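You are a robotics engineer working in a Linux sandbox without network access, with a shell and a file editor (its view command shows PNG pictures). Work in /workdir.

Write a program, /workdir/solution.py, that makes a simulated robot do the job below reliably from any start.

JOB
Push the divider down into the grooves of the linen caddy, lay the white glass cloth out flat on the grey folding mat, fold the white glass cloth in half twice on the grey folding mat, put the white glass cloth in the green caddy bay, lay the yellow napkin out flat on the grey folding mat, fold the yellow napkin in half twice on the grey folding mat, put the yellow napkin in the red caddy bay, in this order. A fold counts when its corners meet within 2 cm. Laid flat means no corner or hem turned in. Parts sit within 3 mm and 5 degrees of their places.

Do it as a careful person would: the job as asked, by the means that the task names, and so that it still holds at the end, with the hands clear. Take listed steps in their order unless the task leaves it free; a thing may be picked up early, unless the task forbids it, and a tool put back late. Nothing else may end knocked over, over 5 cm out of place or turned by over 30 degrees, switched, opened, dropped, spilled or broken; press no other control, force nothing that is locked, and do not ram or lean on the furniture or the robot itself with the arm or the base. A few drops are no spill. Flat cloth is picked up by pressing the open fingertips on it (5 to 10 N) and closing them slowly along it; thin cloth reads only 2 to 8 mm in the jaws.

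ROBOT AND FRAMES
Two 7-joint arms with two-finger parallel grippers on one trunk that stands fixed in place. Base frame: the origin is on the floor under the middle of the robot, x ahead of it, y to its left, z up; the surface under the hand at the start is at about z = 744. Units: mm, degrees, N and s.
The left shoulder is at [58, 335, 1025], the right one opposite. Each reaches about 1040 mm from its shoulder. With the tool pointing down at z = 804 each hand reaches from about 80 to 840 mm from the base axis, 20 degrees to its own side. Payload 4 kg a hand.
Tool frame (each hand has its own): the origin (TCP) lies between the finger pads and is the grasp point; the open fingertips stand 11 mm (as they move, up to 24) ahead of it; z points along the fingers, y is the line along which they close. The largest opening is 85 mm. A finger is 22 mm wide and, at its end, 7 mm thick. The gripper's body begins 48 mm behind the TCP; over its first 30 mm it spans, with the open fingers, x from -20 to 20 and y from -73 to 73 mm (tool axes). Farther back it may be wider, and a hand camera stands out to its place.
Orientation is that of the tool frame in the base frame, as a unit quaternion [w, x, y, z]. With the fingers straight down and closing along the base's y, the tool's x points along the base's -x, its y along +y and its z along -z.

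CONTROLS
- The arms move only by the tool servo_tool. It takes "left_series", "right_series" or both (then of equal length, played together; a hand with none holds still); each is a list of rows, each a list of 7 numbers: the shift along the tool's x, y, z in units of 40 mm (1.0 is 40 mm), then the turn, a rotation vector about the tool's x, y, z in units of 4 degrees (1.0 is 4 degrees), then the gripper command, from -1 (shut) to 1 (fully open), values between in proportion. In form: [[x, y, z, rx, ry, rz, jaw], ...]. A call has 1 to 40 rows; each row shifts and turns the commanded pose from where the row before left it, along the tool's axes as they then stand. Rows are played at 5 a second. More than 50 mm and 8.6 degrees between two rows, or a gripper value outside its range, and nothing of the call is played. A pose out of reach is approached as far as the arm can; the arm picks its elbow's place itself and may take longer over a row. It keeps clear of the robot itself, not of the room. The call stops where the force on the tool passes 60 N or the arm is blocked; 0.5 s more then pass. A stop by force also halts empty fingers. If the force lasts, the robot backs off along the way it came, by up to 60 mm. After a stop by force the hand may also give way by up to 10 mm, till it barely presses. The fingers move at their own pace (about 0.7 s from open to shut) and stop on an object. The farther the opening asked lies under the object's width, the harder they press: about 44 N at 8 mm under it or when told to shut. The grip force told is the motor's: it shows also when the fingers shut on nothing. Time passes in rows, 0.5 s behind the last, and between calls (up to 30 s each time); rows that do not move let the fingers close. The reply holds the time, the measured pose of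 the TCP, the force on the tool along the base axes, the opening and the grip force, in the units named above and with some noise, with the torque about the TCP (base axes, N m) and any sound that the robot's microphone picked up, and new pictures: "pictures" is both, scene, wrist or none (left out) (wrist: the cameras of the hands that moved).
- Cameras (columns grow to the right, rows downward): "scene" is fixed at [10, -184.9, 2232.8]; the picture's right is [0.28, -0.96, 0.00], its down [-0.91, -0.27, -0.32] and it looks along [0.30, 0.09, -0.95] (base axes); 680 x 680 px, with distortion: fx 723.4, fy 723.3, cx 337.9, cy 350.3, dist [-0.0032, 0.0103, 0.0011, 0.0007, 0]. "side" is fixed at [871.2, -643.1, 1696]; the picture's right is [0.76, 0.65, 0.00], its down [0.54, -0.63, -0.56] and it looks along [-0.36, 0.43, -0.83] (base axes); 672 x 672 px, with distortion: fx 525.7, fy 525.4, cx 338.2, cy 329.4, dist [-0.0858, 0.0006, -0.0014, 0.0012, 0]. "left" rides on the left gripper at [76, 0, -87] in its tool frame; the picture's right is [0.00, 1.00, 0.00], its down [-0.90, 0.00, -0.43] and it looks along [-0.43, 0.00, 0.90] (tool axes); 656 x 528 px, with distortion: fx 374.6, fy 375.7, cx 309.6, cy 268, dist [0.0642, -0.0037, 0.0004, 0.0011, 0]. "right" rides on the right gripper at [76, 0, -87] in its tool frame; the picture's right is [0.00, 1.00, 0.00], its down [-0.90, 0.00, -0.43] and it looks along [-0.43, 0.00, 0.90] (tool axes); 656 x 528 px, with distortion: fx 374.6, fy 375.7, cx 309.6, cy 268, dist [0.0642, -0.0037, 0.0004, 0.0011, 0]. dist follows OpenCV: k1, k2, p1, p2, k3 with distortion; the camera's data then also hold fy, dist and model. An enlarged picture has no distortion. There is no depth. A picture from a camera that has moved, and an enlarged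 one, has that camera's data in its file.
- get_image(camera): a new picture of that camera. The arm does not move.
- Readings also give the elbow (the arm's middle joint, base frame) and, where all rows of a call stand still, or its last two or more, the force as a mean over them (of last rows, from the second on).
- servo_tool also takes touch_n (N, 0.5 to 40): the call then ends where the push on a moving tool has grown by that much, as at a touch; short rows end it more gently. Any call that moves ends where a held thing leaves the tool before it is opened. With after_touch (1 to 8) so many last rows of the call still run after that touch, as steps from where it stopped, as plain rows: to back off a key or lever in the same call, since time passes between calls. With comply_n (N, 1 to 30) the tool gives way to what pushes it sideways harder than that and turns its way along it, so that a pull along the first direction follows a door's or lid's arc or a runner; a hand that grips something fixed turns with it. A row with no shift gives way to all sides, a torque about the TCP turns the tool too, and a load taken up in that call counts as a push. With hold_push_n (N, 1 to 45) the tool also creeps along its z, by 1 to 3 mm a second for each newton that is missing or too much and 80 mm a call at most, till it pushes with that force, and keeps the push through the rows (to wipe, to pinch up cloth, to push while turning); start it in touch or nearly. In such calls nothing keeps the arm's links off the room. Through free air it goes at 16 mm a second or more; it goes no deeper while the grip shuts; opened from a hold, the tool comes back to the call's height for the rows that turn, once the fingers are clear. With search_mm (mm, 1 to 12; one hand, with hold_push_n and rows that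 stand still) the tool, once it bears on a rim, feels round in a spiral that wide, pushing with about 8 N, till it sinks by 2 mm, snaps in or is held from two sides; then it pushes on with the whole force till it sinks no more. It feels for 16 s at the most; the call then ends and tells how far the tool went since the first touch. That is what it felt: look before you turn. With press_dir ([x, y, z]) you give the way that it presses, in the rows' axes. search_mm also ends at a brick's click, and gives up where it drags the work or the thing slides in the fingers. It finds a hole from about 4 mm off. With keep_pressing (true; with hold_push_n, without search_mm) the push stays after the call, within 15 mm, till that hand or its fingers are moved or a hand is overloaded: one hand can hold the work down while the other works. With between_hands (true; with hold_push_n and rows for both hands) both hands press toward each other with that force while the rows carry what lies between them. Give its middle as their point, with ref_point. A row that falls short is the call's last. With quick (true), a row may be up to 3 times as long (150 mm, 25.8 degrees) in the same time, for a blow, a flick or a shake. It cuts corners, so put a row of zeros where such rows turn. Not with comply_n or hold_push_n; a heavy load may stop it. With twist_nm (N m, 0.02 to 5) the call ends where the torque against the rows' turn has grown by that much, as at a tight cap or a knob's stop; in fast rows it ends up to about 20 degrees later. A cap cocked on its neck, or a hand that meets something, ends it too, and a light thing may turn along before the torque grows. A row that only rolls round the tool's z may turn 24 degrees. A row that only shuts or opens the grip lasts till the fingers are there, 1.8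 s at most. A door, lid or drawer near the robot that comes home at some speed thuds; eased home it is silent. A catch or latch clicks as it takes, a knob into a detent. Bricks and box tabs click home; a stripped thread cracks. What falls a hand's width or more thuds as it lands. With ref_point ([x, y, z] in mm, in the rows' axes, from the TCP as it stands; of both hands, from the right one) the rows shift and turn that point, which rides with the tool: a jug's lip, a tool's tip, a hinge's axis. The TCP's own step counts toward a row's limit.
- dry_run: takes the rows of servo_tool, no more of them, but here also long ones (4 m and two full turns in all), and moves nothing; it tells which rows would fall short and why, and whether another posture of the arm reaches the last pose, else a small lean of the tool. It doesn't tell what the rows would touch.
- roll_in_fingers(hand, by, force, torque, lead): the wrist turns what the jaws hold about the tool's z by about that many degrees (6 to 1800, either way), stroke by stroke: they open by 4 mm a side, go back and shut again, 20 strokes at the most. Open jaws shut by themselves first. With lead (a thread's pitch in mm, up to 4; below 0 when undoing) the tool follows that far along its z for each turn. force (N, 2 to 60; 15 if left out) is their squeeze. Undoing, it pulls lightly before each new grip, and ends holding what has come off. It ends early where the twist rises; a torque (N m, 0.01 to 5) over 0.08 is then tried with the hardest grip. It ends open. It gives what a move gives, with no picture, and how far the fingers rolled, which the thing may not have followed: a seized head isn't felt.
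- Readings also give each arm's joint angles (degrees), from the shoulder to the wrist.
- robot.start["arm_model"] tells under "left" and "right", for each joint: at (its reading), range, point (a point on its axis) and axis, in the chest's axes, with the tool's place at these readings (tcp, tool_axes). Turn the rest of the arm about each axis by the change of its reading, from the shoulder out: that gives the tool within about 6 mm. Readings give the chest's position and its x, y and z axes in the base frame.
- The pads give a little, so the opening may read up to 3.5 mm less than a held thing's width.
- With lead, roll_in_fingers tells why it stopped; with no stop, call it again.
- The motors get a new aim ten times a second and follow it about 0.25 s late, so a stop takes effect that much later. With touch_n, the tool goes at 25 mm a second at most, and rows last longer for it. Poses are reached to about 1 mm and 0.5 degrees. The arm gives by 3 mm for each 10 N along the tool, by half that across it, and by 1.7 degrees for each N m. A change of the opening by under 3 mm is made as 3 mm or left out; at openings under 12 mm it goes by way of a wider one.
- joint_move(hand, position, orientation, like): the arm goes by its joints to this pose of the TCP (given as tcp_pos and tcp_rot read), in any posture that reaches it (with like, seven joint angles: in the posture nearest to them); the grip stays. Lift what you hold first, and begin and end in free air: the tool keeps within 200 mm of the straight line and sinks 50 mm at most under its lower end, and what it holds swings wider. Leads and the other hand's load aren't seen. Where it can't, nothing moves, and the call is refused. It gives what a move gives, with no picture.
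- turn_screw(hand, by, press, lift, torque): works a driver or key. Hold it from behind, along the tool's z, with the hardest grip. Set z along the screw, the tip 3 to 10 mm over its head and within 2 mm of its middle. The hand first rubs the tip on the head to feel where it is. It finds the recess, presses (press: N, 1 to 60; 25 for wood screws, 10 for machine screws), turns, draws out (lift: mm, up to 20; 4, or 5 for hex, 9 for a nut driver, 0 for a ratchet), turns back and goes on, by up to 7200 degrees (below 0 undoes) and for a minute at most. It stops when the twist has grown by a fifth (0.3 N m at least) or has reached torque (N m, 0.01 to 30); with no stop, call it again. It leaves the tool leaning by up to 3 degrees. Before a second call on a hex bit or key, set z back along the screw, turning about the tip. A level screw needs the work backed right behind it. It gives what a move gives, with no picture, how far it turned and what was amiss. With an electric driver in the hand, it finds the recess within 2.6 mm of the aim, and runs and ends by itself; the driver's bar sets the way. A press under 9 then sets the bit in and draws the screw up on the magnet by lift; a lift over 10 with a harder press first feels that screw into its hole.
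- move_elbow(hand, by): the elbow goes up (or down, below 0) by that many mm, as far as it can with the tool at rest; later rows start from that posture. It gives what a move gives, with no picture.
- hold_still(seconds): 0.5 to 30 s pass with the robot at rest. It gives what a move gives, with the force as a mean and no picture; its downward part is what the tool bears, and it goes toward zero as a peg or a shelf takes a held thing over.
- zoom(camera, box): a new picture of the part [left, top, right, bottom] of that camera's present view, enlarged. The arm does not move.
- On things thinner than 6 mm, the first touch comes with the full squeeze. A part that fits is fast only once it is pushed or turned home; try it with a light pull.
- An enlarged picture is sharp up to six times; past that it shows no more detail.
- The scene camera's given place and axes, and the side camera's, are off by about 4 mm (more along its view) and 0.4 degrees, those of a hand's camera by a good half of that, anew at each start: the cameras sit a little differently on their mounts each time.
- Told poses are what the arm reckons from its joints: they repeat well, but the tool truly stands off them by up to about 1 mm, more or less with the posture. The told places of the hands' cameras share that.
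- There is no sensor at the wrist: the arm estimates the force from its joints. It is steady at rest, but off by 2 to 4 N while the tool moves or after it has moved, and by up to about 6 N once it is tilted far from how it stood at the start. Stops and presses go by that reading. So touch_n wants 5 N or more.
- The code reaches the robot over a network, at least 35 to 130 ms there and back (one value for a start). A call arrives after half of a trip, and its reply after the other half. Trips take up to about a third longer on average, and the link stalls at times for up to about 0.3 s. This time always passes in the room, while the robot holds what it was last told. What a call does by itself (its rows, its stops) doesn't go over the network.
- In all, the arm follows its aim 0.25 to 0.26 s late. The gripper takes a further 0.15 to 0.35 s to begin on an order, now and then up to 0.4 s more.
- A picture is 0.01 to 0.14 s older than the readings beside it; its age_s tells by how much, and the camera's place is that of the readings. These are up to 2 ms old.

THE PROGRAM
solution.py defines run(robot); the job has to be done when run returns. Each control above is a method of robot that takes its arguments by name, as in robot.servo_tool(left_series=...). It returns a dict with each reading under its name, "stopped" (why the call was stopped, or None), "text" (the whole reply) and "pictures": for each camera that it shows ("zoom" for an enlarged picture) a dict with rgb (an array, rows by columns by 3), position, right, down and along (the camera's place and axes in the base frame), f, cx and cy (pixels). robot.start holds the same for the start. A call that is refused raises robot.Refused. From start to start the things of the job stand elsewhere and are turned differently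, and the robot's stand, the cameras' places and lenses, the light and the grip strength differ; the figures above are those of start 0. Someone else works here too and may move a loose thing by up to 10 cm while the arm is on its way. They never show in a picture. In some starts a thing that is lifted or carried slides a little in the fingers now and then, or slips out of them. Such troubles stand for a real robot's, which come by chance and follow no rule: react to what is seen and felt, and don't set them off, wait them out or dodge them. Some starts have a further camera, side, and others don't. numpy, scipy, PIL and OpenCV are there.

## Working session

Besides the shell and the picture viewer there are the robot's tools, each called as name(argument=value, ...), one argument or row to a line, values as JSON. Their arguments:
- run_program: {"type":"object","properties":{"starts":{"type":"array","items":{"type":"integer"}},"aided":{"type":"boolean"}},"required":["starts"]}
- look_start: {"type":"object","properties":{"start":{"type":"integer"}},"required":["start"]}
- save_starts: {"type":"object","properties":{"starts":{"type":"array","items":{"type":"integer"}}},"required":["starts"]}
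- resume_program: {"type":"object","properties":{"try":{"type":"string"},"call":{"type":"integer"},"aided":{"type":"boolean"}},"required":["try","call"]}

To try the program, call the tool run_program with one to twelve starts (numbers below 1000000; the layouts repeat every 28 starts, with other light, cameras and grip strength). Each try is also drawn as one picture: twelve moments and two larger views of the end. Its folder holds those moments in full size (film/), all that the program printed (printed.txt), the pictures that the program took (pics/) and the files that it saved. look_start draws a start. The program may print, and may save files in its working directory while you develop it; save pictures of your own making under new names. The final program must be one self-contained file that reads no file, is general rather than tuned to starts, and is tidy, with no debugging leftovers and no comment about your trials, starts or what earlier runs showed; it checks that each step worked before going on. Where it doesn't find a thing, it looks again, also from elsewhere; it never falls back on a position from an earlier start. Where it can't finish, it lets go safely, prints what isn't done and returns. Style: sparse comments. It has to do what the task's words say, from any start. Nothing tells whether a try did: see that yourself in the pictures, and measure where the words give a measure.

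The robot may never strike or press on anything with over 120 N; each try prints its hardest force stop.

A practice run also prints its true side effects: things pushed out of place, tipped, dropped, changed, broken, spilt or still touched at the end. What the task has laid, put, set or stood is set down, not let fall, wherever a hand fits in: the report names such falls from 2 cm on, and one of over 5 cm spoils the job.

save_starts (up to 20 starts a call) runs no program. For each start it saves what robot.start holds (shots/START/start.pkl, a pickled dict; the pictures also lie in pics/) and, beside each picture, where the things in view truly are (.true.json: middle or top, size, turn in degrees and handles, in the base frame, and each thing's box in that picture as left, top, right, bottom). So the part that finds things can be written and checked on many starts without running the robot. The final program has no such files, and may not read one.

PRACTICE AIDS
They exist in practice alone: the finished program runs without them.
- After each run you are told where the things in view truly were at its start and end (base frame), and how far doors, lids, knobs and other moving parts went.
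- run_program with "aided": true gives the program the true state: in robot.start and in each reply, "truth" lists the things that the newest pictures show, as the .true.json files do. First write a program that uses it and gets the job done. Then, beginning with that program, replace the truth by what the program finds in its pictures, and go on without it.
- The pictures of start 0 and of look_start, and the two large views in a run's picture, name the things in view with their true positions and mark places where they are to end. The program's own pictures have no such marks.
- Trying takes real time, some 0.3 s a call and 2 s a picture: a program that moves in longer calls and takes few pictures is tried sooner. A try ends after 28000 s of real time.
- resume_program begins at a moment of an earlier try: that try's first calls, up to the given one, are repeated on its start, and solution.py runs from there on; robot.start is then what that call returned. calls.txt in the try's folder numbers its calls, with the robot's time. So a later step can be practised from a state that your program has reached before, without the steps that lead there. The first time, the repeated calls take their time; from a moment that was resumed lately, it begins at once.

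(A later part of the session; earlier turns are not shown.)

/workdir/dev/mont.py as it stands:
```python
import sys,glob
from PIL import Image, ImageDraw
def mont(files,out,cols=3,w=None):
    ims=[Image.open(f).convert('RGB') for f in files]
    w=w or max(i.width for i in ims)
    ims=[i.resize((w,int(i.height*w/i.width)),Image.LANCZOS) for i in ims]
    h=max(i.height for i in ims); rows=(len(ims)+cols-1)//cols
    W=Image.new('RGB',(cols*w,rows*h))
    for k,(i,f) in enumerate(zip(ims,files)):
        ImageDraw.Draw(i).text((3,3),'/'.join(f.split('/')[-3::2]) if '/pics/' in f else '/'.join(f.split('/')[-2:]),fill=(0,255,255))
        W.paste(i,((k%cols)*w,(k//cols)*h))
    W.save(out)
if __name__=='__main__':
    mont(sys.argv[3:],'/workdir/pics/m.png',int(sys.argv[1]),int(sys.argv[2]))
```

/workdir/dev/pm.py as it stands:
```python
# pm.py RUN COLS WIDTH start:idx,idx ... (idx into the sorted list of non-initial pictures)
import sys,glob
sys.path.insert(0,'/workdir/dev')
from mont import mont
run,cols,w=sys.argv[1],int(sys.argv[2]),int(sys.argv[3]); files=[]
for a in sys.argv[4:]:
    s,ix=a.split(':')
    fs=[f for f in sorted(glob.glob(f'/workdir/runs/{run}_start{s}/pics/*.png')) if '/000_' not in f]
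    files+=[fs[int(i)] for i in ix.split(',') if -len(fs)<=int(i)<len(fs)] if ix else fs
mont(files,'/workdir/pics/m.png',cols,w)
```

run_program(
  starts=[11,39,67,95,123,151],
  aided=true,
)

```text
start 11: the program ran to its end; ended at 130 s after 45 calls; force stops 0; side effects: none; picture: runs/021_start11/film.png
truly, at the start (base frame, mm): linen caddy middle [528.0, -486.0, 761.0], turned -80.0 degrees; divider middle [715.0, -19.0, 781.0], turned -75.0 degrees; white glass cloth middle [453.0, 321.0, 741.0], its own corners [[297.0, 499.0, 741.0], [320.0, 139.0, 741.0], [600.0, 148.0, 741.0], [576.0, 509.0, 741.0]], 100% lying open; grey folding mat top [485.0, -95.0, 744.0], turned -90.0 degrees; green caddy bay top [429.0, -503.0, 747.0], turned -80.0 degrees; yellow napkin middle [661.0, 326.0, 740.0], its own corners [[515.0, 493.0, 741.0], [495.0, 192.0, 741.0], [798.0, 166.0, 741.0], [817.0, 468.0, 742.0]], 100% lying open; red caddy bay top [626.0, -469.0, 747.0], turned -80.0 degrees; slotted rest middle [715.0, -19.0, 752.0], turned -75.0 degrees
truly, at the end (base frame, mm): linen caddy middle [528.0, -486.0, 761.0], turned -80.0 degrees; divider middle [715.0, -19.0, 781.0], turned -75.0 degrees; white glass cloth middle [480.0, -65.0, 763.0], its own corners [[415.0, -19.0, 758.0], [379.0, -103.0, 747.0], [418.0, 4.0, 745.0], [444.0, 49.0, 745.0]], 23% lying open; grey folding mat top [485.0, -95.0, 744.0], turned -90.0 degrees; green caddy bay top [429.0, -503.0, 747.0], turned -80.0 degrees; yellow napkin middle [661.0, 326.0, 740.0], its own corners [[515.0, 493.0, 741.0], [495.0, 191.0, 741.0], [798.0, 166.0, 741.0], [817.0, 468.0, 742.0]], 100% lying open; red caddy bay top [626.0, -469.0, 747.0], turned -80.0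 degrees; slotted rest middle [715.0, -19.0, 752.0], turned -75.0 degrees

start 39: the program ran to its end; ended at 134 s after 45 calls; force stops 0; side effects: none; picture: runs/021_start39/film.png
truly, at the start (base frame, mm): linen caddy middle [528.0, -486.0, 761.0], turned -80.0 degrees; divider middle [715.0, -19.0, 781.0], turned -75.0 degrees; white glass cloth middle [453.0, 321.0, 741.0], its own corners [[297.0, 499.0, 741.0], [320.0, 139.0, 741.0], [600.0, 148.0, 741.0], [576.0, 509.0, 741.0]], 100% lying open; grey folding mat top [485.0, -95.0, 744.0], turned -90.0 degrees; green caddy bay top [429.0, -503.0, 747.0], turned -80.0 degrees; yellow napkin middle [661.0, 326.0, 740.0], its own corners [[515.0, 493.0, 741.0], [495.0, 192.0, 741.0], [798.0, 166.0, 741.0], [817.0, 468.0, 742.0]], 100% lying open; red caddy bay top [626.0, -469.0, 747.0], turned -80.0 degrees; slotted rest middle [715.0, -19.0, 752.0], turned -75.0 degrees
truly, at the end (base frame, mm): linen caddy middle [528.0, -486.0, 761.0], turned -80.0 degrees; divider middle [715.0, -19.0, 781.0], turned -75.0 degrees; white glass cloth middle [489.0, -74.0, 750.0], its own corners [[374.0, -34.0, 745.0], [380.0, -55.0, 745.0], [446.0, 25.0, 745.0], [450.0, 37.0, 745.0]], 32% lying open; grey folding mat top [485.0, -95.0, 744.0], turned -90.0 degrees; green caddy bay top [429.0, -503.0, 747.0], turned -80.0 degrees; yellow napkin middle [660.0, 326.0, 740.0], its own corners [[515.0, 493.0, 741.0], [495.0, 191.0, 741.0], [798.0, 166.0, 741.0], [817.0, 468.0, 742.0]], 100% lying open; red caddy bay top [626.0, -469.0, 747.0], turned -80.0 degrees; slotted rest middle [715.0, -19.0, 752.0], turned -75.0 degrees

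start 67: the program ran to its end; ended at 125 s after 45 calls; force stops 0; side effects: none; picture: runs/021_start67/film.png
truly, at the start (base frame, mm): linen caddy middle [528.0, -486.0, 761.0], turned -80.0 degrees; divider middle [715.0, -19.0, 781.0], turned -75.0 degrees; white glass cloth middle [453.0, 321.0, 741.0], its own corners [[297.0, 499.0, 741.0], [320.0, 139.0, 741.0], [600.0, 148.0, 741.0], [576.0, 509.0, 741.0]], 100% lying open; grey folding mat top [485.0, -95.0, 744.0], turned -90.0 degrees; green caddy bay top [429.0, -503.0, 747.0], turned -80.0 degrees; yellow napkin middle [661.0, 326.0, 740.0], its own corners [[515.0, 493.0, 741.0], [495.0, 192.0, 741.0], [798.0, 166.0, 741.0], [817.0, 468.0, 742.0]], 100% lying open; red caddy bay top [626.0, -469.0, 747.0], turned -80.0 degrees; slotted rest middle [715.0, -19.0, 752.0], turned -75.0 degrees
truly, at the end (base frame, mm): linen caddy middle [528.0, -486.0, 761.0], turned -80.0 degrees; divider middle [715.0, -19.0, 781.0], turned -75.0 degrees; white glass cloth middle [469.0, -70.0, 758.0], its own corners [[362.0, -36.0, 745.0], [388.0, -46.0, 746.0], [397.0, 1.0, 745.0], [393.0, 7.0, 747.0]], 26% lying open; grey folding mat top [485.0, -95.0, 744.0], turned -90.0 degrees; green caddy bay top [429.0, -503.0, 747.0], turned -80.0 degrees; yellow napkin middle [661.0, 326.0, 740.0], its own corners [[515.0, 493.0, 741.0], [495.0, 191.0, 741.0], [798.0, 166.0, 741.0], [817.0, 468.0, 742.0]], 100% lying open; red caddy bay top [626.0, -469.0, 747.0], turned -80.0 degrees; slotted rest middle [715.0, -19.0, 752.0], turned -75.0 degrees

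start 95: the program ran to its end; ended at 127 s after 45 calls; force stops 0; side effects: none; picture: runs/021_start95/film.png
truly, at the start (base frame, mm): linen caddy middle [528.0, -486.0, 761.0], turned -80.0 degrees; divider middle [715.0, -19.0, 781.0], turned -75.0 degrees; white glass cloth middle [453.0, 321.0, 741.0], its own corners [[297.0, 499.0, 741.0], [320.0, 139.0, 741.0], [600.0, 148.0, 741.0], [576.0, 509.0, 741.0]], 100% lying open; grey folding mat top [485.0, -95.0, 744.0], turned -90.0 degrees; green caddy bay top [429.0, -503.0, 747.0], turned -80.0 degrees; yellow napkin middle [661.0, 326.0, 740.0], its own corners [[515.0, 493.0, 741.0], [495.0, 192.0, 741.0], [798.0, 166.0, 741.0], [817.0, 468.0, 742.0]], 100% lying open; red caddy bay top [626.0, -469.0, 747.0], turned -80.0 degrees; slotted rest middle [715.0, -19.0, 752.0], turned -75.0 degrees
truly, at the end (base frame, mm): linen caddy middle [528.0, -486.0, 761.0], turned -80.0 degrees; divider middle [715.0, -19.0, 781.0], turned -75.0 degrees; white glass cloth middle [483.0, -69.0, 749.0], its own corners [[384.0, -4.0, 745.0], [393.0, -30.0, 746.0], [406.0, 3.0, 745.0], [402.0, 1.0, 745.0]], 28% lying open; grey folding mat top [485.0, -95.0, 744.0], turned -90.0 degrees; green caddy bay top [429.0, -503.0, 747.0], turned -80.0 degrees; yellow napkin middle [661.0, 326.0, 740.0], its own corners [[515.0, 493.0, 741.0], [495.0, 191.0, 741.0], [798.0, 166.0, 741.0], [817.0, 468.0, 742.0]], 100% lying open; red caddy bay top [626.0, -469.0, 747.0], turned -80.0 degrees; slotted rest middle [715.0, -19.0, 752.0], turned -75.0 degrees

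start 123: the program ran to its end; ended at 124 s after 45 calls; force stops 0; side effects: none; picture: runs/021_start123/film.png
truly, at the start (base frame, mm): linen caddy middle [528.0, -486.0, 761.0], turned -80.0 degrees; divider middle [715.0, -19.0, 781.0], turned -75.0 degrees; white glass cloth middle [453.0, 321.0, 741.0], its own corners [[297.0, 499.0, 741.0], [320.0, 139.0, 741.0], [600.0, 148.0, 741.0], [576.0, 509.0, 741.0]], 100% lying open; grey folding mat top [485.0, -95.0, 744.0], turned -90.0 degrees; green caddy bay top [429.0, -503.0, 747.0], turned -80.0 degrees; yellow napkin middle [661.0, 326.0, 740.0], its own corners [[515.0, 493.0, 741.0], [495.0, 192.0, 741.0], [798.0, 166.0, 741.0], [817.0, 468.0, 742.0]], 100% lying open; red caddy bay top [626.0, -469.0, 747.0], turned -80.0 degrees; leaflet middle [864.0, -378.0, 873.0], turned -91.0 degrees; slotted rest middle [715.0, -19.0, 752.0], turned -75.0 degrees
truly, at the end (base frame, mm): linen caddy middle [528.0, -486.0, 761.0], turned -80.0 degrees; divider middle [715.0, -19.0, 781.0], turned -75.0 degrees; white glass cloth middle [481.0, -70.0, 757.0], its own corners [[410.0, -26.0, 745.0], [393.0, -73.0, 745.0], [446.0, 21.0, 745.0], [438.0, 52.0, 758.0]], 27% lying open; grey folding mat top [485.0, -95.0, 744.0], turned -90.0 degrees; green caddy bay top [429.0, -503.0, 747.0], turned -80.0 degrees; yellow napkin middle [660.0, 326.0, 740.0], its own corners [[515.0, 493.0, 741.0], [495.0, 191.0, 741.0], [798.0, 166.0, 741.0], [817.0, 468.0, 742.0]], 100% lying open; red caddy bay top [626.0, -469.0, 747.0], turned -80.0 degrees; slotted rest middle [715.0, -19.0, 752.0], turned -75.0 degrees

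start 151: the program ran to its end; ended at 127 s after 45 calls; force stops 0; side effects: none; picture: runs/021_start151/film.png
truly, at the start (base frame, mm): linen caddy middle [528.0, -486.0, 761.0], turned -80.0 degrees; divider middle [715.0, -19.0, 781.0], turned -75.0 degrees; white glass cloth middle [453.0, 321.0, 741.0], its own corners [[297.0, 499.0, 741.0], [320.0, 139.0, 741.0], [600.0, 148.0, 741.0], [576.0, 509.0, 741.0]], 100% lying open; grey folding mat top [485.0, -95.0, 744.0], turned -90.0 degrees; green caddy bay top [429.0, -503.0, 747.0], turned -80.0 degrees; yellow napkin middle [661.0, 326.0, 740.0], its own corners [[515.0, 493.0, 741.0], [495.0, 192.0, 741.0], [798.0, 166.0, 741.0], [817.0, 468.0, 742.0]], 100% lying open; red caddy bay top [626.0, -469.0, 747.0], turned -80.0 degrees; slotted rest middle [715.0, -19.0, 752.0], turned -75.0 degrees; leaflet middle [864.0, -378.0, 873.0], turned -91.0 degrees
truly, at the end (base frame, mm): linen caddy middle [528.0, -486.0, 761.0], turned -80.0 degrees; divider middle [715.0, -19.0, 781.0], turned -75.0 degrees; white glass cloth middle [481.0, -80.0, 749.0], its own corners [[374.0, -30.0, 745.0], [388.0, -53.0, 745.0], [397.0, -18.0, 745.0], [390.0, -19.0, 747.0]], 28% lying open; grey folding mat top [485.0, -95.0, 744.0], turned -90.0 degrees; green caddy bay top [429.0, -503.0, 747.0], turned -80.0 degrees; yellow napkin middle [660.0, 326.0, 740.0], its own corners [[515.0, 493.0, 741.0], [495.0, 191.0, 741.0], [798.0, 166.0, 741.0], [817.0, 468.0, 742.0]], 100% lying open; red caddy bay top [626.0, -469.0, 747.0], turned -80.0 degrees; slotted rest middle [715.0, -19.0, 752.0], turned -75.0 degrees
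```

```bash
cd /workdir; for s in 11 39 67 95 123 151; do echo == $s; grep LAY runs/021_start$s/log.txt | cut -c1-40; sed -n '/^FOLD1/,$p' runs/021_start$s/log.txt | grep -v err | cut -c1-140; done; python3 dev/pm.py 021 6 320 11:2,3,4 39:2,3,4 67:2,3,4 95:2,3,4 123:2,3,4 151:2,3,4
```

```text
== 11
LAY 1 sides [358, 270, 361, 276] [-144, 
FOLD1 46 gaps [8, -8, -2] [7, -11, -2] sides [357, 13, 360, 11] 761.0 0.54
  pinch [(4.3, 3.5, 747), (8.9, 26.3, 747)] 770.0
  hang [843, 865, 799, 804] [(1.9, 27.0), (8.9, 25.2)]
  Ohang a [-18, -21, -5, 43] b [23, 46, -56, -13] spread 116 1037.0 0.15
    [[-35, -33, -171], [-56, -43, -160], [36, 3, -214], [-19, 36, -207]]
  laid a [-1, -70, 17, 54] b [1, 60, -16, -45] spread 162 804.0 0.23
FOLD2 hang a [-2, -71, 19, 54] b [0, 59, -10, -49] spread 165 804.0 0.23
== 39
LAY 1 sides [358, 275, 361, 274] [-142, 
FOLD1 46 gaps [9, -6, -1] [7, -11, -2] sides [356, 13, 361, 11] 761.0 0.53
  pinch [(5.3, 3.3, 746), (10.6, 22.5, 747)] 774.0
  hang [767, 786, 745, 745] [(3.4, 22.6), (10.3, 22.2)]
  down a [4, -24, 15, 5] b [44, 47, -39, -52] spread 104 782.0 0.29
  E free a [4, -25, 16, 5] b [44, 47, -39, -52] spread 104 781.0 0.3
  drag a [-14, -36, 19, 31] b [45, 45, -42, -48] spread 115 843.0 0.25
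  laid a [-14, -36, 20, 31] b [45, 45, -42, -48] spread 115 842.0 0.26
FOLD2 drag a [-14, -36, 20, 30] b [45, 46, -42, -49] spread 116 777.0 0.32
== 67
LAY 1 sides [356, 273, 360, 277] [-143, 
FOLD1 46 gaps [9, -7, -2] [7, -10, -2] sides [357, 12, 359, 12] 760.0 0.54
  pinch [(3.7, 10.1, 747), (9.6, 29.4, 747)] 768.0
  hang [849, 867, 806, 804] [(2.5, 5.4), (9.6, 28.2)]
  Ohang a [-9, -18, 11, 15] b [34, 10, -24, -21] spread 61 1028.0 0.12
    [[-74, -24, -193], [-48, -25, -187], [-25, 13, -196], [-29, 16, -199]]
  laid a [-10, -27, 15, 22] b [27, 6, -17, -16] spread 54 778.0 0.25
FOLD2 hang a [-10, -27, 15, 22] b [27, 5, -17, -15] spread 53 779.0 0.26
== 95
LAY 1 sides [357, 274, 361, 277] [-144, 
FOLD1 46 gaps [8, -8, -2] [8, -10, -2] sides [357, 13, 359, 11] 761.0 0.53
  pinch [(3.1, 4.5, 746), (4.1, 9.8, 748)] 768.0
  hang [768, 782, 758, 761] [(2.9, 3.6), (4.1, 9.3)]
  down a [7, -23, 8, 7] b [11, 9, -13, -7] spread 38 780.0 0.26
  E free a [7, -23, 8, 7] b [11, 9, -13, -7] spread 38 780.0 0.27
  drag a [6, -20, 7, 7] b [11, 10, -13, -7] spread 35 834.0 0.24
  laid a [6, -20, 7, 7] b [11, 10, -13, -8] spread 35 833.0 0.24
FOLD2 drag a [7, -20, 7, 6] b [11, 10, -12, -8] spread 35 778.0 0.28
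== 123
LAY 1 sides [356, 274, 361, 276] [-141, 
FOLD1 46 gaps [9, -5, -2] [5, -12, -2] sides [355, 13, 360, 10] 761.0 0.54
  pinch [(2.4, 4.8, 747), (5.2, 7.2, 747)] 768.0
  hang [848, 886, 843, 847] [(2.4, 4.7), (4.4, 5.6)]
  Ohang a [-5, -30, -19, 55] b [21, 63, -62, -22] spread 136 1037.0 0.15
    [[-28, -20, -176], [-60, -57, -159], [56, -8, -211], [-5, 50, -205]]
  laid a [-15, -51, 18, 48] b [17, 47, -33, -30] spread 128 789.0 0.25
FOLD2 hang a [-15, -55, 19, 51] b [17, 48, -31, -33] spread 133 791.0 0.27
== 151
LAY 1 sides [358, 270, 361, 278] [-143, 
FOLD1 46 gaps [10, -9, -1] [6, -11, -2] sides [357, 13, 358, 13] 760.0 0.54
  pinch [(4.1, 6.6, 747), (8.3, 18.5, 747)] 772.0
  hang [770, 782, 756, 758] [(4.1, 6.0), (3.6, 21.8)]
  down a [7, -25, 8, 10] b [12, 8, -13, -7] spread 39 780.0 0.26
  E free a [7, -25, 8, 10] b [12, 8, -13, -6] spread 39 780.0 0.27
  drag a [4, -23, 9, 9] b [12, 6, -13, -5] spread 37 843.0 0.22
  laid a [4, -23, 9, 9] b [12, 5, -12, -6] spread 37 840.0 0.22
FOLD2 drag a [4, -22, 8, 10] b [13, 6, -13, -6] spread 36 778.0 0.28
```

View /workdir/pics/m.png

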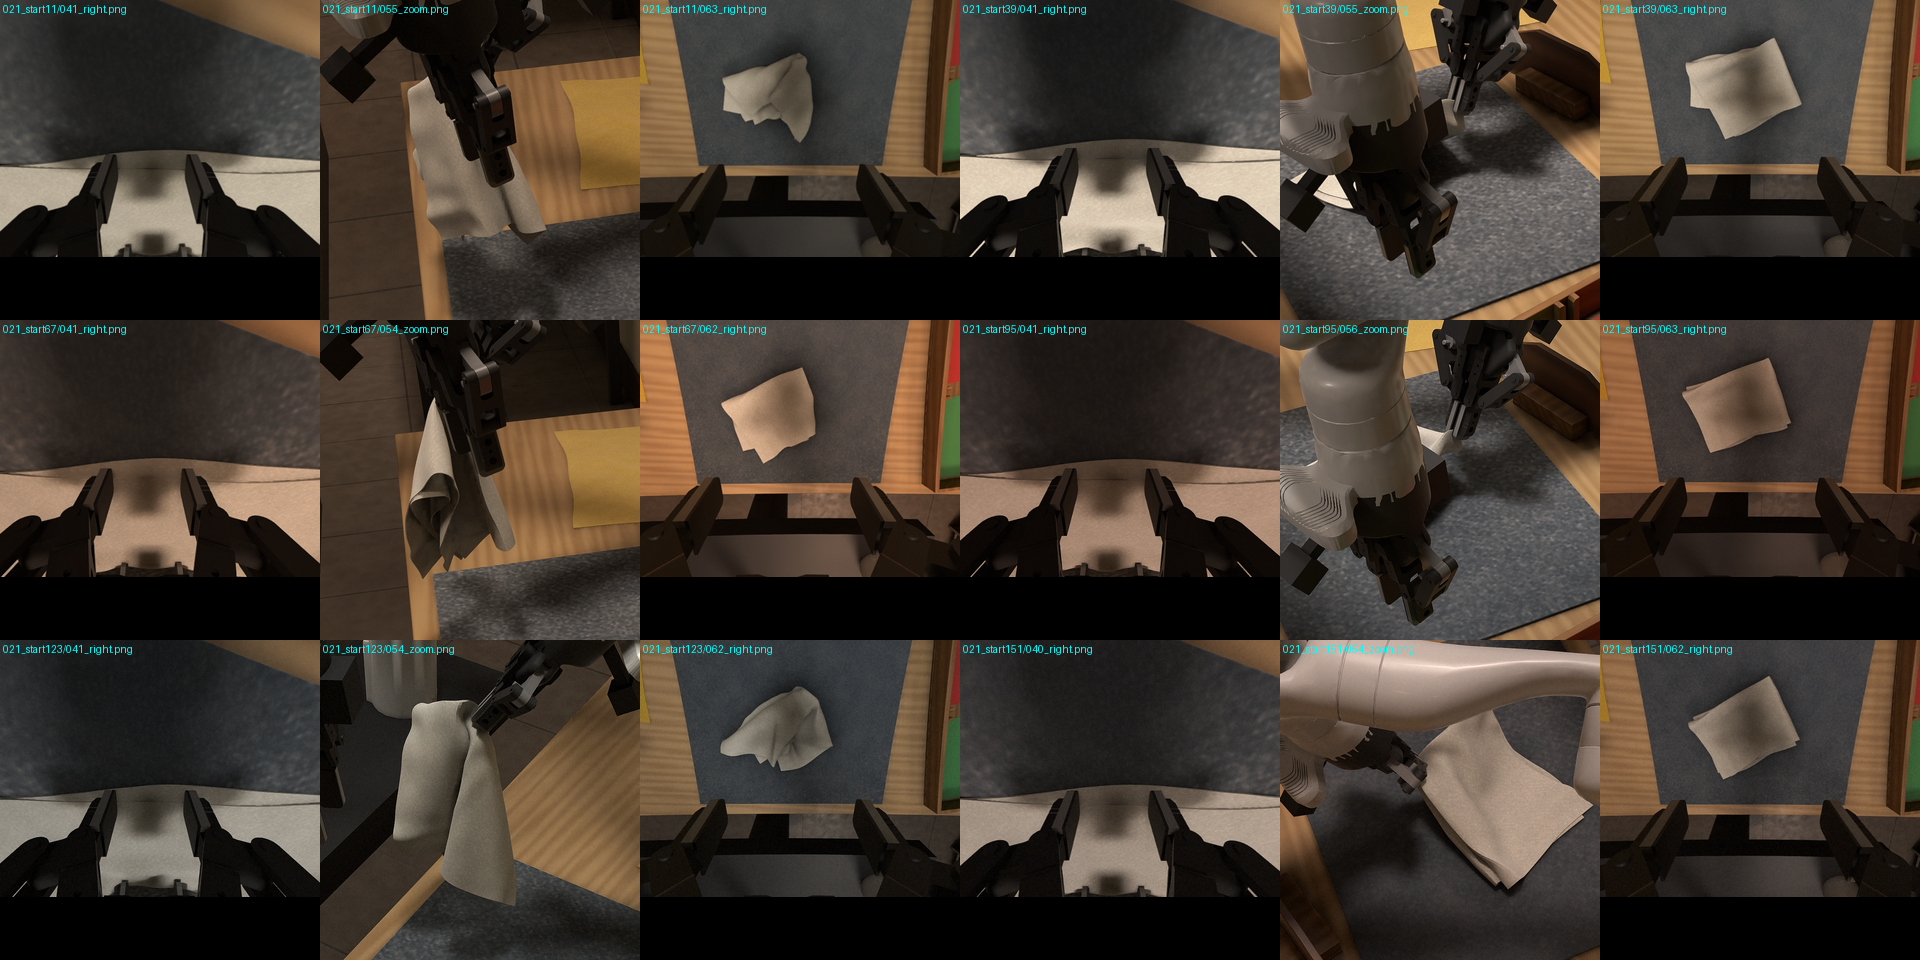

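```bash
cd /workdir; cat dev/motion.py dev/view.py dev/dbg.py
```

```text
import math

import cv2
import numpy as np
from scipy import ndimage, optimize
from scipy.spatial.transform import Rotation

HANDS = ("left", "right")
SIDE = {"left": 1.0, "right": -1.0}
UP = np.array([0.0, 0.0, 1.0])
TIP = 24.0
SHUT = 0.0


class Trouble(Exception):
    pass


def norm(v):
    return float(np.linalg.norm(v))


def unit(v):
    return np.asarray(v, float) / max(norm(v), 1e-9)


def at(p, z):
    return np.array([p[0], p[1], z], float)


def flat(v):
    return at(v, 0.0)


def heading(v):
    return math.degrees(math.atan2(v[1], v[0]))


def toward(degrees):
    return np.array([math.cos(math.radians(degrees)), math.sin(math.radians(degrees)), 0.0])


def turned(axis, degrees):
    return Rotation.from_rotvec(unit(axis) * math.radians(degrees)).as_matrix()


def upright(yaw):
    """Fingers down; at yaw 180 they close along y with the camera on the far side."""
    return turned(UP, yaw) @ np.diag([-1.0, 1.0, -1.0])


def leaned(frame, way, degrees):
    """The frame with its wrist tipped toward a level direction."""
    return turned(np.cross(UP, way), degrees) @ frame


def split(frame, h):
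    """Lean (a rotation vector) and yaw, in the span that this arm's last joint covers."""
    back = -frame[:, 2]
    lean = unit(np.cross(UP, back)) * math.acos(np.clip(back[2], -1, 1))
    level = Rotation.from_rotvec(-lean).as_matrix() @ frame
    seam = SIDE[h] * 40
    return lean, (heading(-level[:, 0]) - seam) % 360 + seam


def blend(a, b, t, h):
    (lean_a, yaw_a), (lean_b, yaw_b) = split(a, h), split(b, h)
    lean = Rotation.from_rotvec(lean_a + (lean_b - lean_a) * t).as_matrix()
    return lean @ upright(yaw_a + (yaw_b - yaw_a) * t)


def angle_between(a, b):
    return math.degrees(Rotation.from_matrix(a.T @ b).magnitude())


def closing_along(way, near_yaw=180.0):
    return upright((heading(way) - 90 - near_yaw + 90) % 180 - 90 + near_yaw)


class Arms:
    def __init__(self, robot):
        self.robot = robot
        self.now = dict(robot.start)
        self.opening = {h: 85.0 for h in HANDS}
        chest = np.array(robot.start["chest position"], float)
        self.shoulder, self.span, self.hand_length = {}, {}, {}
        for h in HANDS:
            model = robot.start["arm_model"][h]
            points = np.array(model["point"], float)
            self.shoulder[h] = chest + points[1]
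            self.span[h] = norm(points[3] - points[1]) + norm(points[5] - points[3])
            self.hand_length[h] = norm(model["tcp"] - points[5])

    def call(self, control, **arguments):
        reply = getattr(self.robot, control)(**arguments)
        self.now.update(reply)
        return reply

    def place(self, h):
        return np.array(self.now[h + "_tcp_pos"], float)

    def frame(self, h):
        w, x, y, z = self.now[h + "_tcp_rot"]
        return Rotation.from_quat([x, y, z, w]).as_matrix()

    def tip(self, h):
        return self.place(h) + TIP * self.frame(h)[:, 2]

    def width(self, h):
        return self.now[h + "_width"]

    def force(self, h):
        return np.array(self.now[h + "_ft_force"], float)

    def spare_reach(self, h, place, frame):
        wrist = place - self.hand_length[h] * frame[:, 2]
        return self.span[h] - 12 - norm(wrist - self.shoulder[h])

    def rows(self, h, poses):
        p, f = self.place(h), self.frame(h)
        rows = []
        for q, g, opening in poses:
            turn = Rotation.from_matrix(f.T @ g).as_rotvec(degrees=True)
            rows.append([*map(float, f.T @ (q - p) / 40), *map(float, turn / 4), opening / 42.5 - 1])
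            p, f = q, g
        return rows

    def follow(self, paths, step=40.0, turn=7.0, **options):
        """Plays lists of (place, frame, opening), equally long for both hands, cut into rows."""
        last = {h: (self.place(h), self.frame(h)) for h in paths}
        poses = {h: [] for h in paths}
        for i in range(len(next(iter(paths.values())))):
            count = 1
            for h, path in paths.items():
                (p, f), (q, g, _) = last[h], path[i]
                swing = sum(angle_between(blend(f, g, t, h), blend(f, g, t + 0.5, h)) for t in (0, 0.5))
                count = max(count, math.ceil(norm(q - p) / step), math.ceil(swing / turn))
            for h, path in paths.items():
                (p, f), (q, g, opening) = last[h], path[i]
                poses[h] += [(p + (q - p) * k / count, blend(f, g, k / count, h), opening)
                             for k in range(1, count + 1)]
                last[h] = q, g
        total = len(next(iter(poses.values())))
        for i in range(0, total, 40):
            series = {h + "_series": self.rows(h, poses[h][i:i + 40]) for h in poses}
            reply = self.call("servo_tool", **series, **options)
            for h in poses:
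                self.opening[h] = poses[h][i:i + 40][-1][2]
            if reply["stopped"]:
                break
        return reply

    def pose(self, h, place=None, frame=None, opening=None):
        return (self.place(h) if place is None else np.asarray(place, float),
                self.frame(h) if frame is None else frame,
                self.opening[h] if opening is None else float(opening))

    def move(self, goals, **options):
        return self.follow({h: [self.pose(h, *goal)] for h, goal in goals.items()}, **options)

    def shift(self, hands, by, **options):
        return self.move({h: (self.place(h) + by,) for h in hands}, **options)

    def grip(self, hands, opening):
        return self.move({h: (None, None, opening) for h in hands})

    def travel(self, goals, height=870.0):
        """Up, across and down, to (place, frame, opening) of each hand."""
        paths = {}
        for h, goal in goals.items():
            q, g, opening = self.pose(h, *goal)
            p = self.place(h)
            paths[h] = [self.pose(h, at(p, max(p[2], height))),
                        (at(q, max(q[2], height)), g, opening), (q, g, opening)]
        return self.follow(paths)

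    def unwind(self):
        for h in HANDS:
            x, y, z, w = Rotation.from_matrix(upright(180)).as_quat()
            self.call("joint_move", hand=h, position=[430.0, SIDE[h] * 330, 1020.0],
                      orientation=[float(v) for v in (w, x, y, z)], like=[-25, 15, -30, 95, 8, 72, -10])


class View:
    """One picture with its camera model."""

    def __init__(self, picture):
        self.rgb = np.asarray(picture["rgb"])
        self.eye = np.array(picture["position"], float)
        self.axes = np.array([picture["right"], picture["down"], picture["along"]], float)
        self.f = np.array([picture["f"], picture.get("fy", picture["f"])], float)
        self.centre = np.array([picture["cx"], picture["cy"]], float)
        self.dist = np.array(picture.get("dist", [0] * 5), float)

    def pixels(self, points):
        q = (np.asarray(points, float) - self.eye) @ self.axes.T
        depth = np.maximum(q[..., 2], 1e-3)
        x, y = np.clip(q[..., 0] / depth, -1.5, 1.5), np.clip(q[..., 1] / depth, -1.5, 1.5)
        k1, k2, p1, p2, k3 = self.dist
        r = x * x + y * y
        gain = 1 + r * (k1 + r * (k2 + r * k3))
        u = x * gain + 2 * p1 * x * y + p2 * (r + 2 * x * x)
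        v = y * gain + 2 * p2 * x * y + p1 * (r + 2 * y * y)
        return np.stack([u, v], -1) * self.f + self.centre

    def rays(self, pixels):
        matrix = np.array([[self.f[0], 0, self.centre[0]], [0, self.f[1], self.centre[1]], [0, 0, 1]])
        q = cv2.undistortPoints(np.asarray(pixels, float).reshape(-1, 1, 2), matrix, self.dist)[:, 0]
        return np.c_[q, np.ones(len(q))] @ self.axes

    def on_level(self, pixels, z):
        rays = self.rays(pixels)
        return self.eye + rays * ((z - self.eye[2]) / rays[:, 2:])

    def sample(self, image, points, outside=0):
        p = self.pixels(points).astype(np.float32)
        return cv2.remap(image, p[..., 0], p[..., 1], cv2.INTER_LINEAR, borderValue=outside)


def grid(middle, half, z, step=1.0):
    """Points on a level; rows run along x, columns along y."""
    x, y = (middle[i] + np.arange(-half[i], half[i] + step / 2, step) for i in (0, 1))
    return np.stack(np.broadcast_arrays(x[:, None], y[None, :], float(z)), -1)

import os, re, time
T0 = time.time()
def log(*a):
    with open('log.txt', 'a') as f: print(*a, file=f)
def I(v): return np.round(np.array(v, float)).astype(int).tolist()
def startno():
    return int(re.search(r'start(\d+)', os.getcwd()).group(1))
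SEEN = {}
def thing(b, name):
    for t in b.now.get('truth', []): SEEN[t['name']] = t
    for n, t in SEEN.items():
        if name in n: return t
def corners(b, name): return np.array(thing(b, name)['own_corners'])
def state(b, name, tag=''):
    t = thing(b, name); log(tag, I(t['own_corners']), t['top_z'], t['lies_open'], 't', b.now['clock'])
def grips(b): return [(b.width(h), b.now[h + '_finger_force']) for h in HANDS]
def variant():
    import fcntl, json
    with open('/workdir/dev/queue.txt', 'r+') as f:
        fcntl.flock(f, fcntl.LOCK_EX); L = f.read().splitlines(); f.seek(0); f.truncate(); f.write('\n'.join(L[1:]))
    log('VARIANT', L[0]); return eval('dict(' + L[0] + ')')
def resumed(robot):
    if 'arm_model' not in robot.start:
        import pickle; s = pickle.load(open('/workdir/shots/0/start.pkl', 'rb'))
        for k in ('arm_model', 'chest position'): robot.start.setdefault(k, s[k])
    return Arms(robot)
def peek(b, p, half=170, cam='side'):
    import json
    if cam not in b.robot.start['pictures']: cam = 'scene'
    v = View(b.robot.start['pictures'][cam])
    c = v.pixels(np.array(p, float)); r = half * v.f[0] / norm(p - v.eye)
    b.call('zoom', camera=cam, box=[int(max(0, c[0] - r)), int(max(0, c[1] - r)), int(min(670, c[0] + r)), int(min(670, c[1] + r))])
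def aim(b, h, target, way, dist=260, down=40):
    # point the wrist camera at target from direction `way` (level, from target to camera)
    d = -(unit(way) * math.cos(math.radians(down)) + UP * math.sin(math.radians(down)))
    right = unit(np.cross(d, UP)); dn = np.cross(d, right)
    cam = np.array([[0, 1, 0], [-.9, 0, -.43], [-.43, 0, .9]]); cam /= np.linalg.norm(cam, axis=1)[:, None]
    F = np.array([right, dn, d]).T @ cam
    u, _, vt = np.linalg.svd(F); F = u @ vt
    return (np.array(target) - d * dist - F @ np.array([76, 0, -87.]), F, 85)
```

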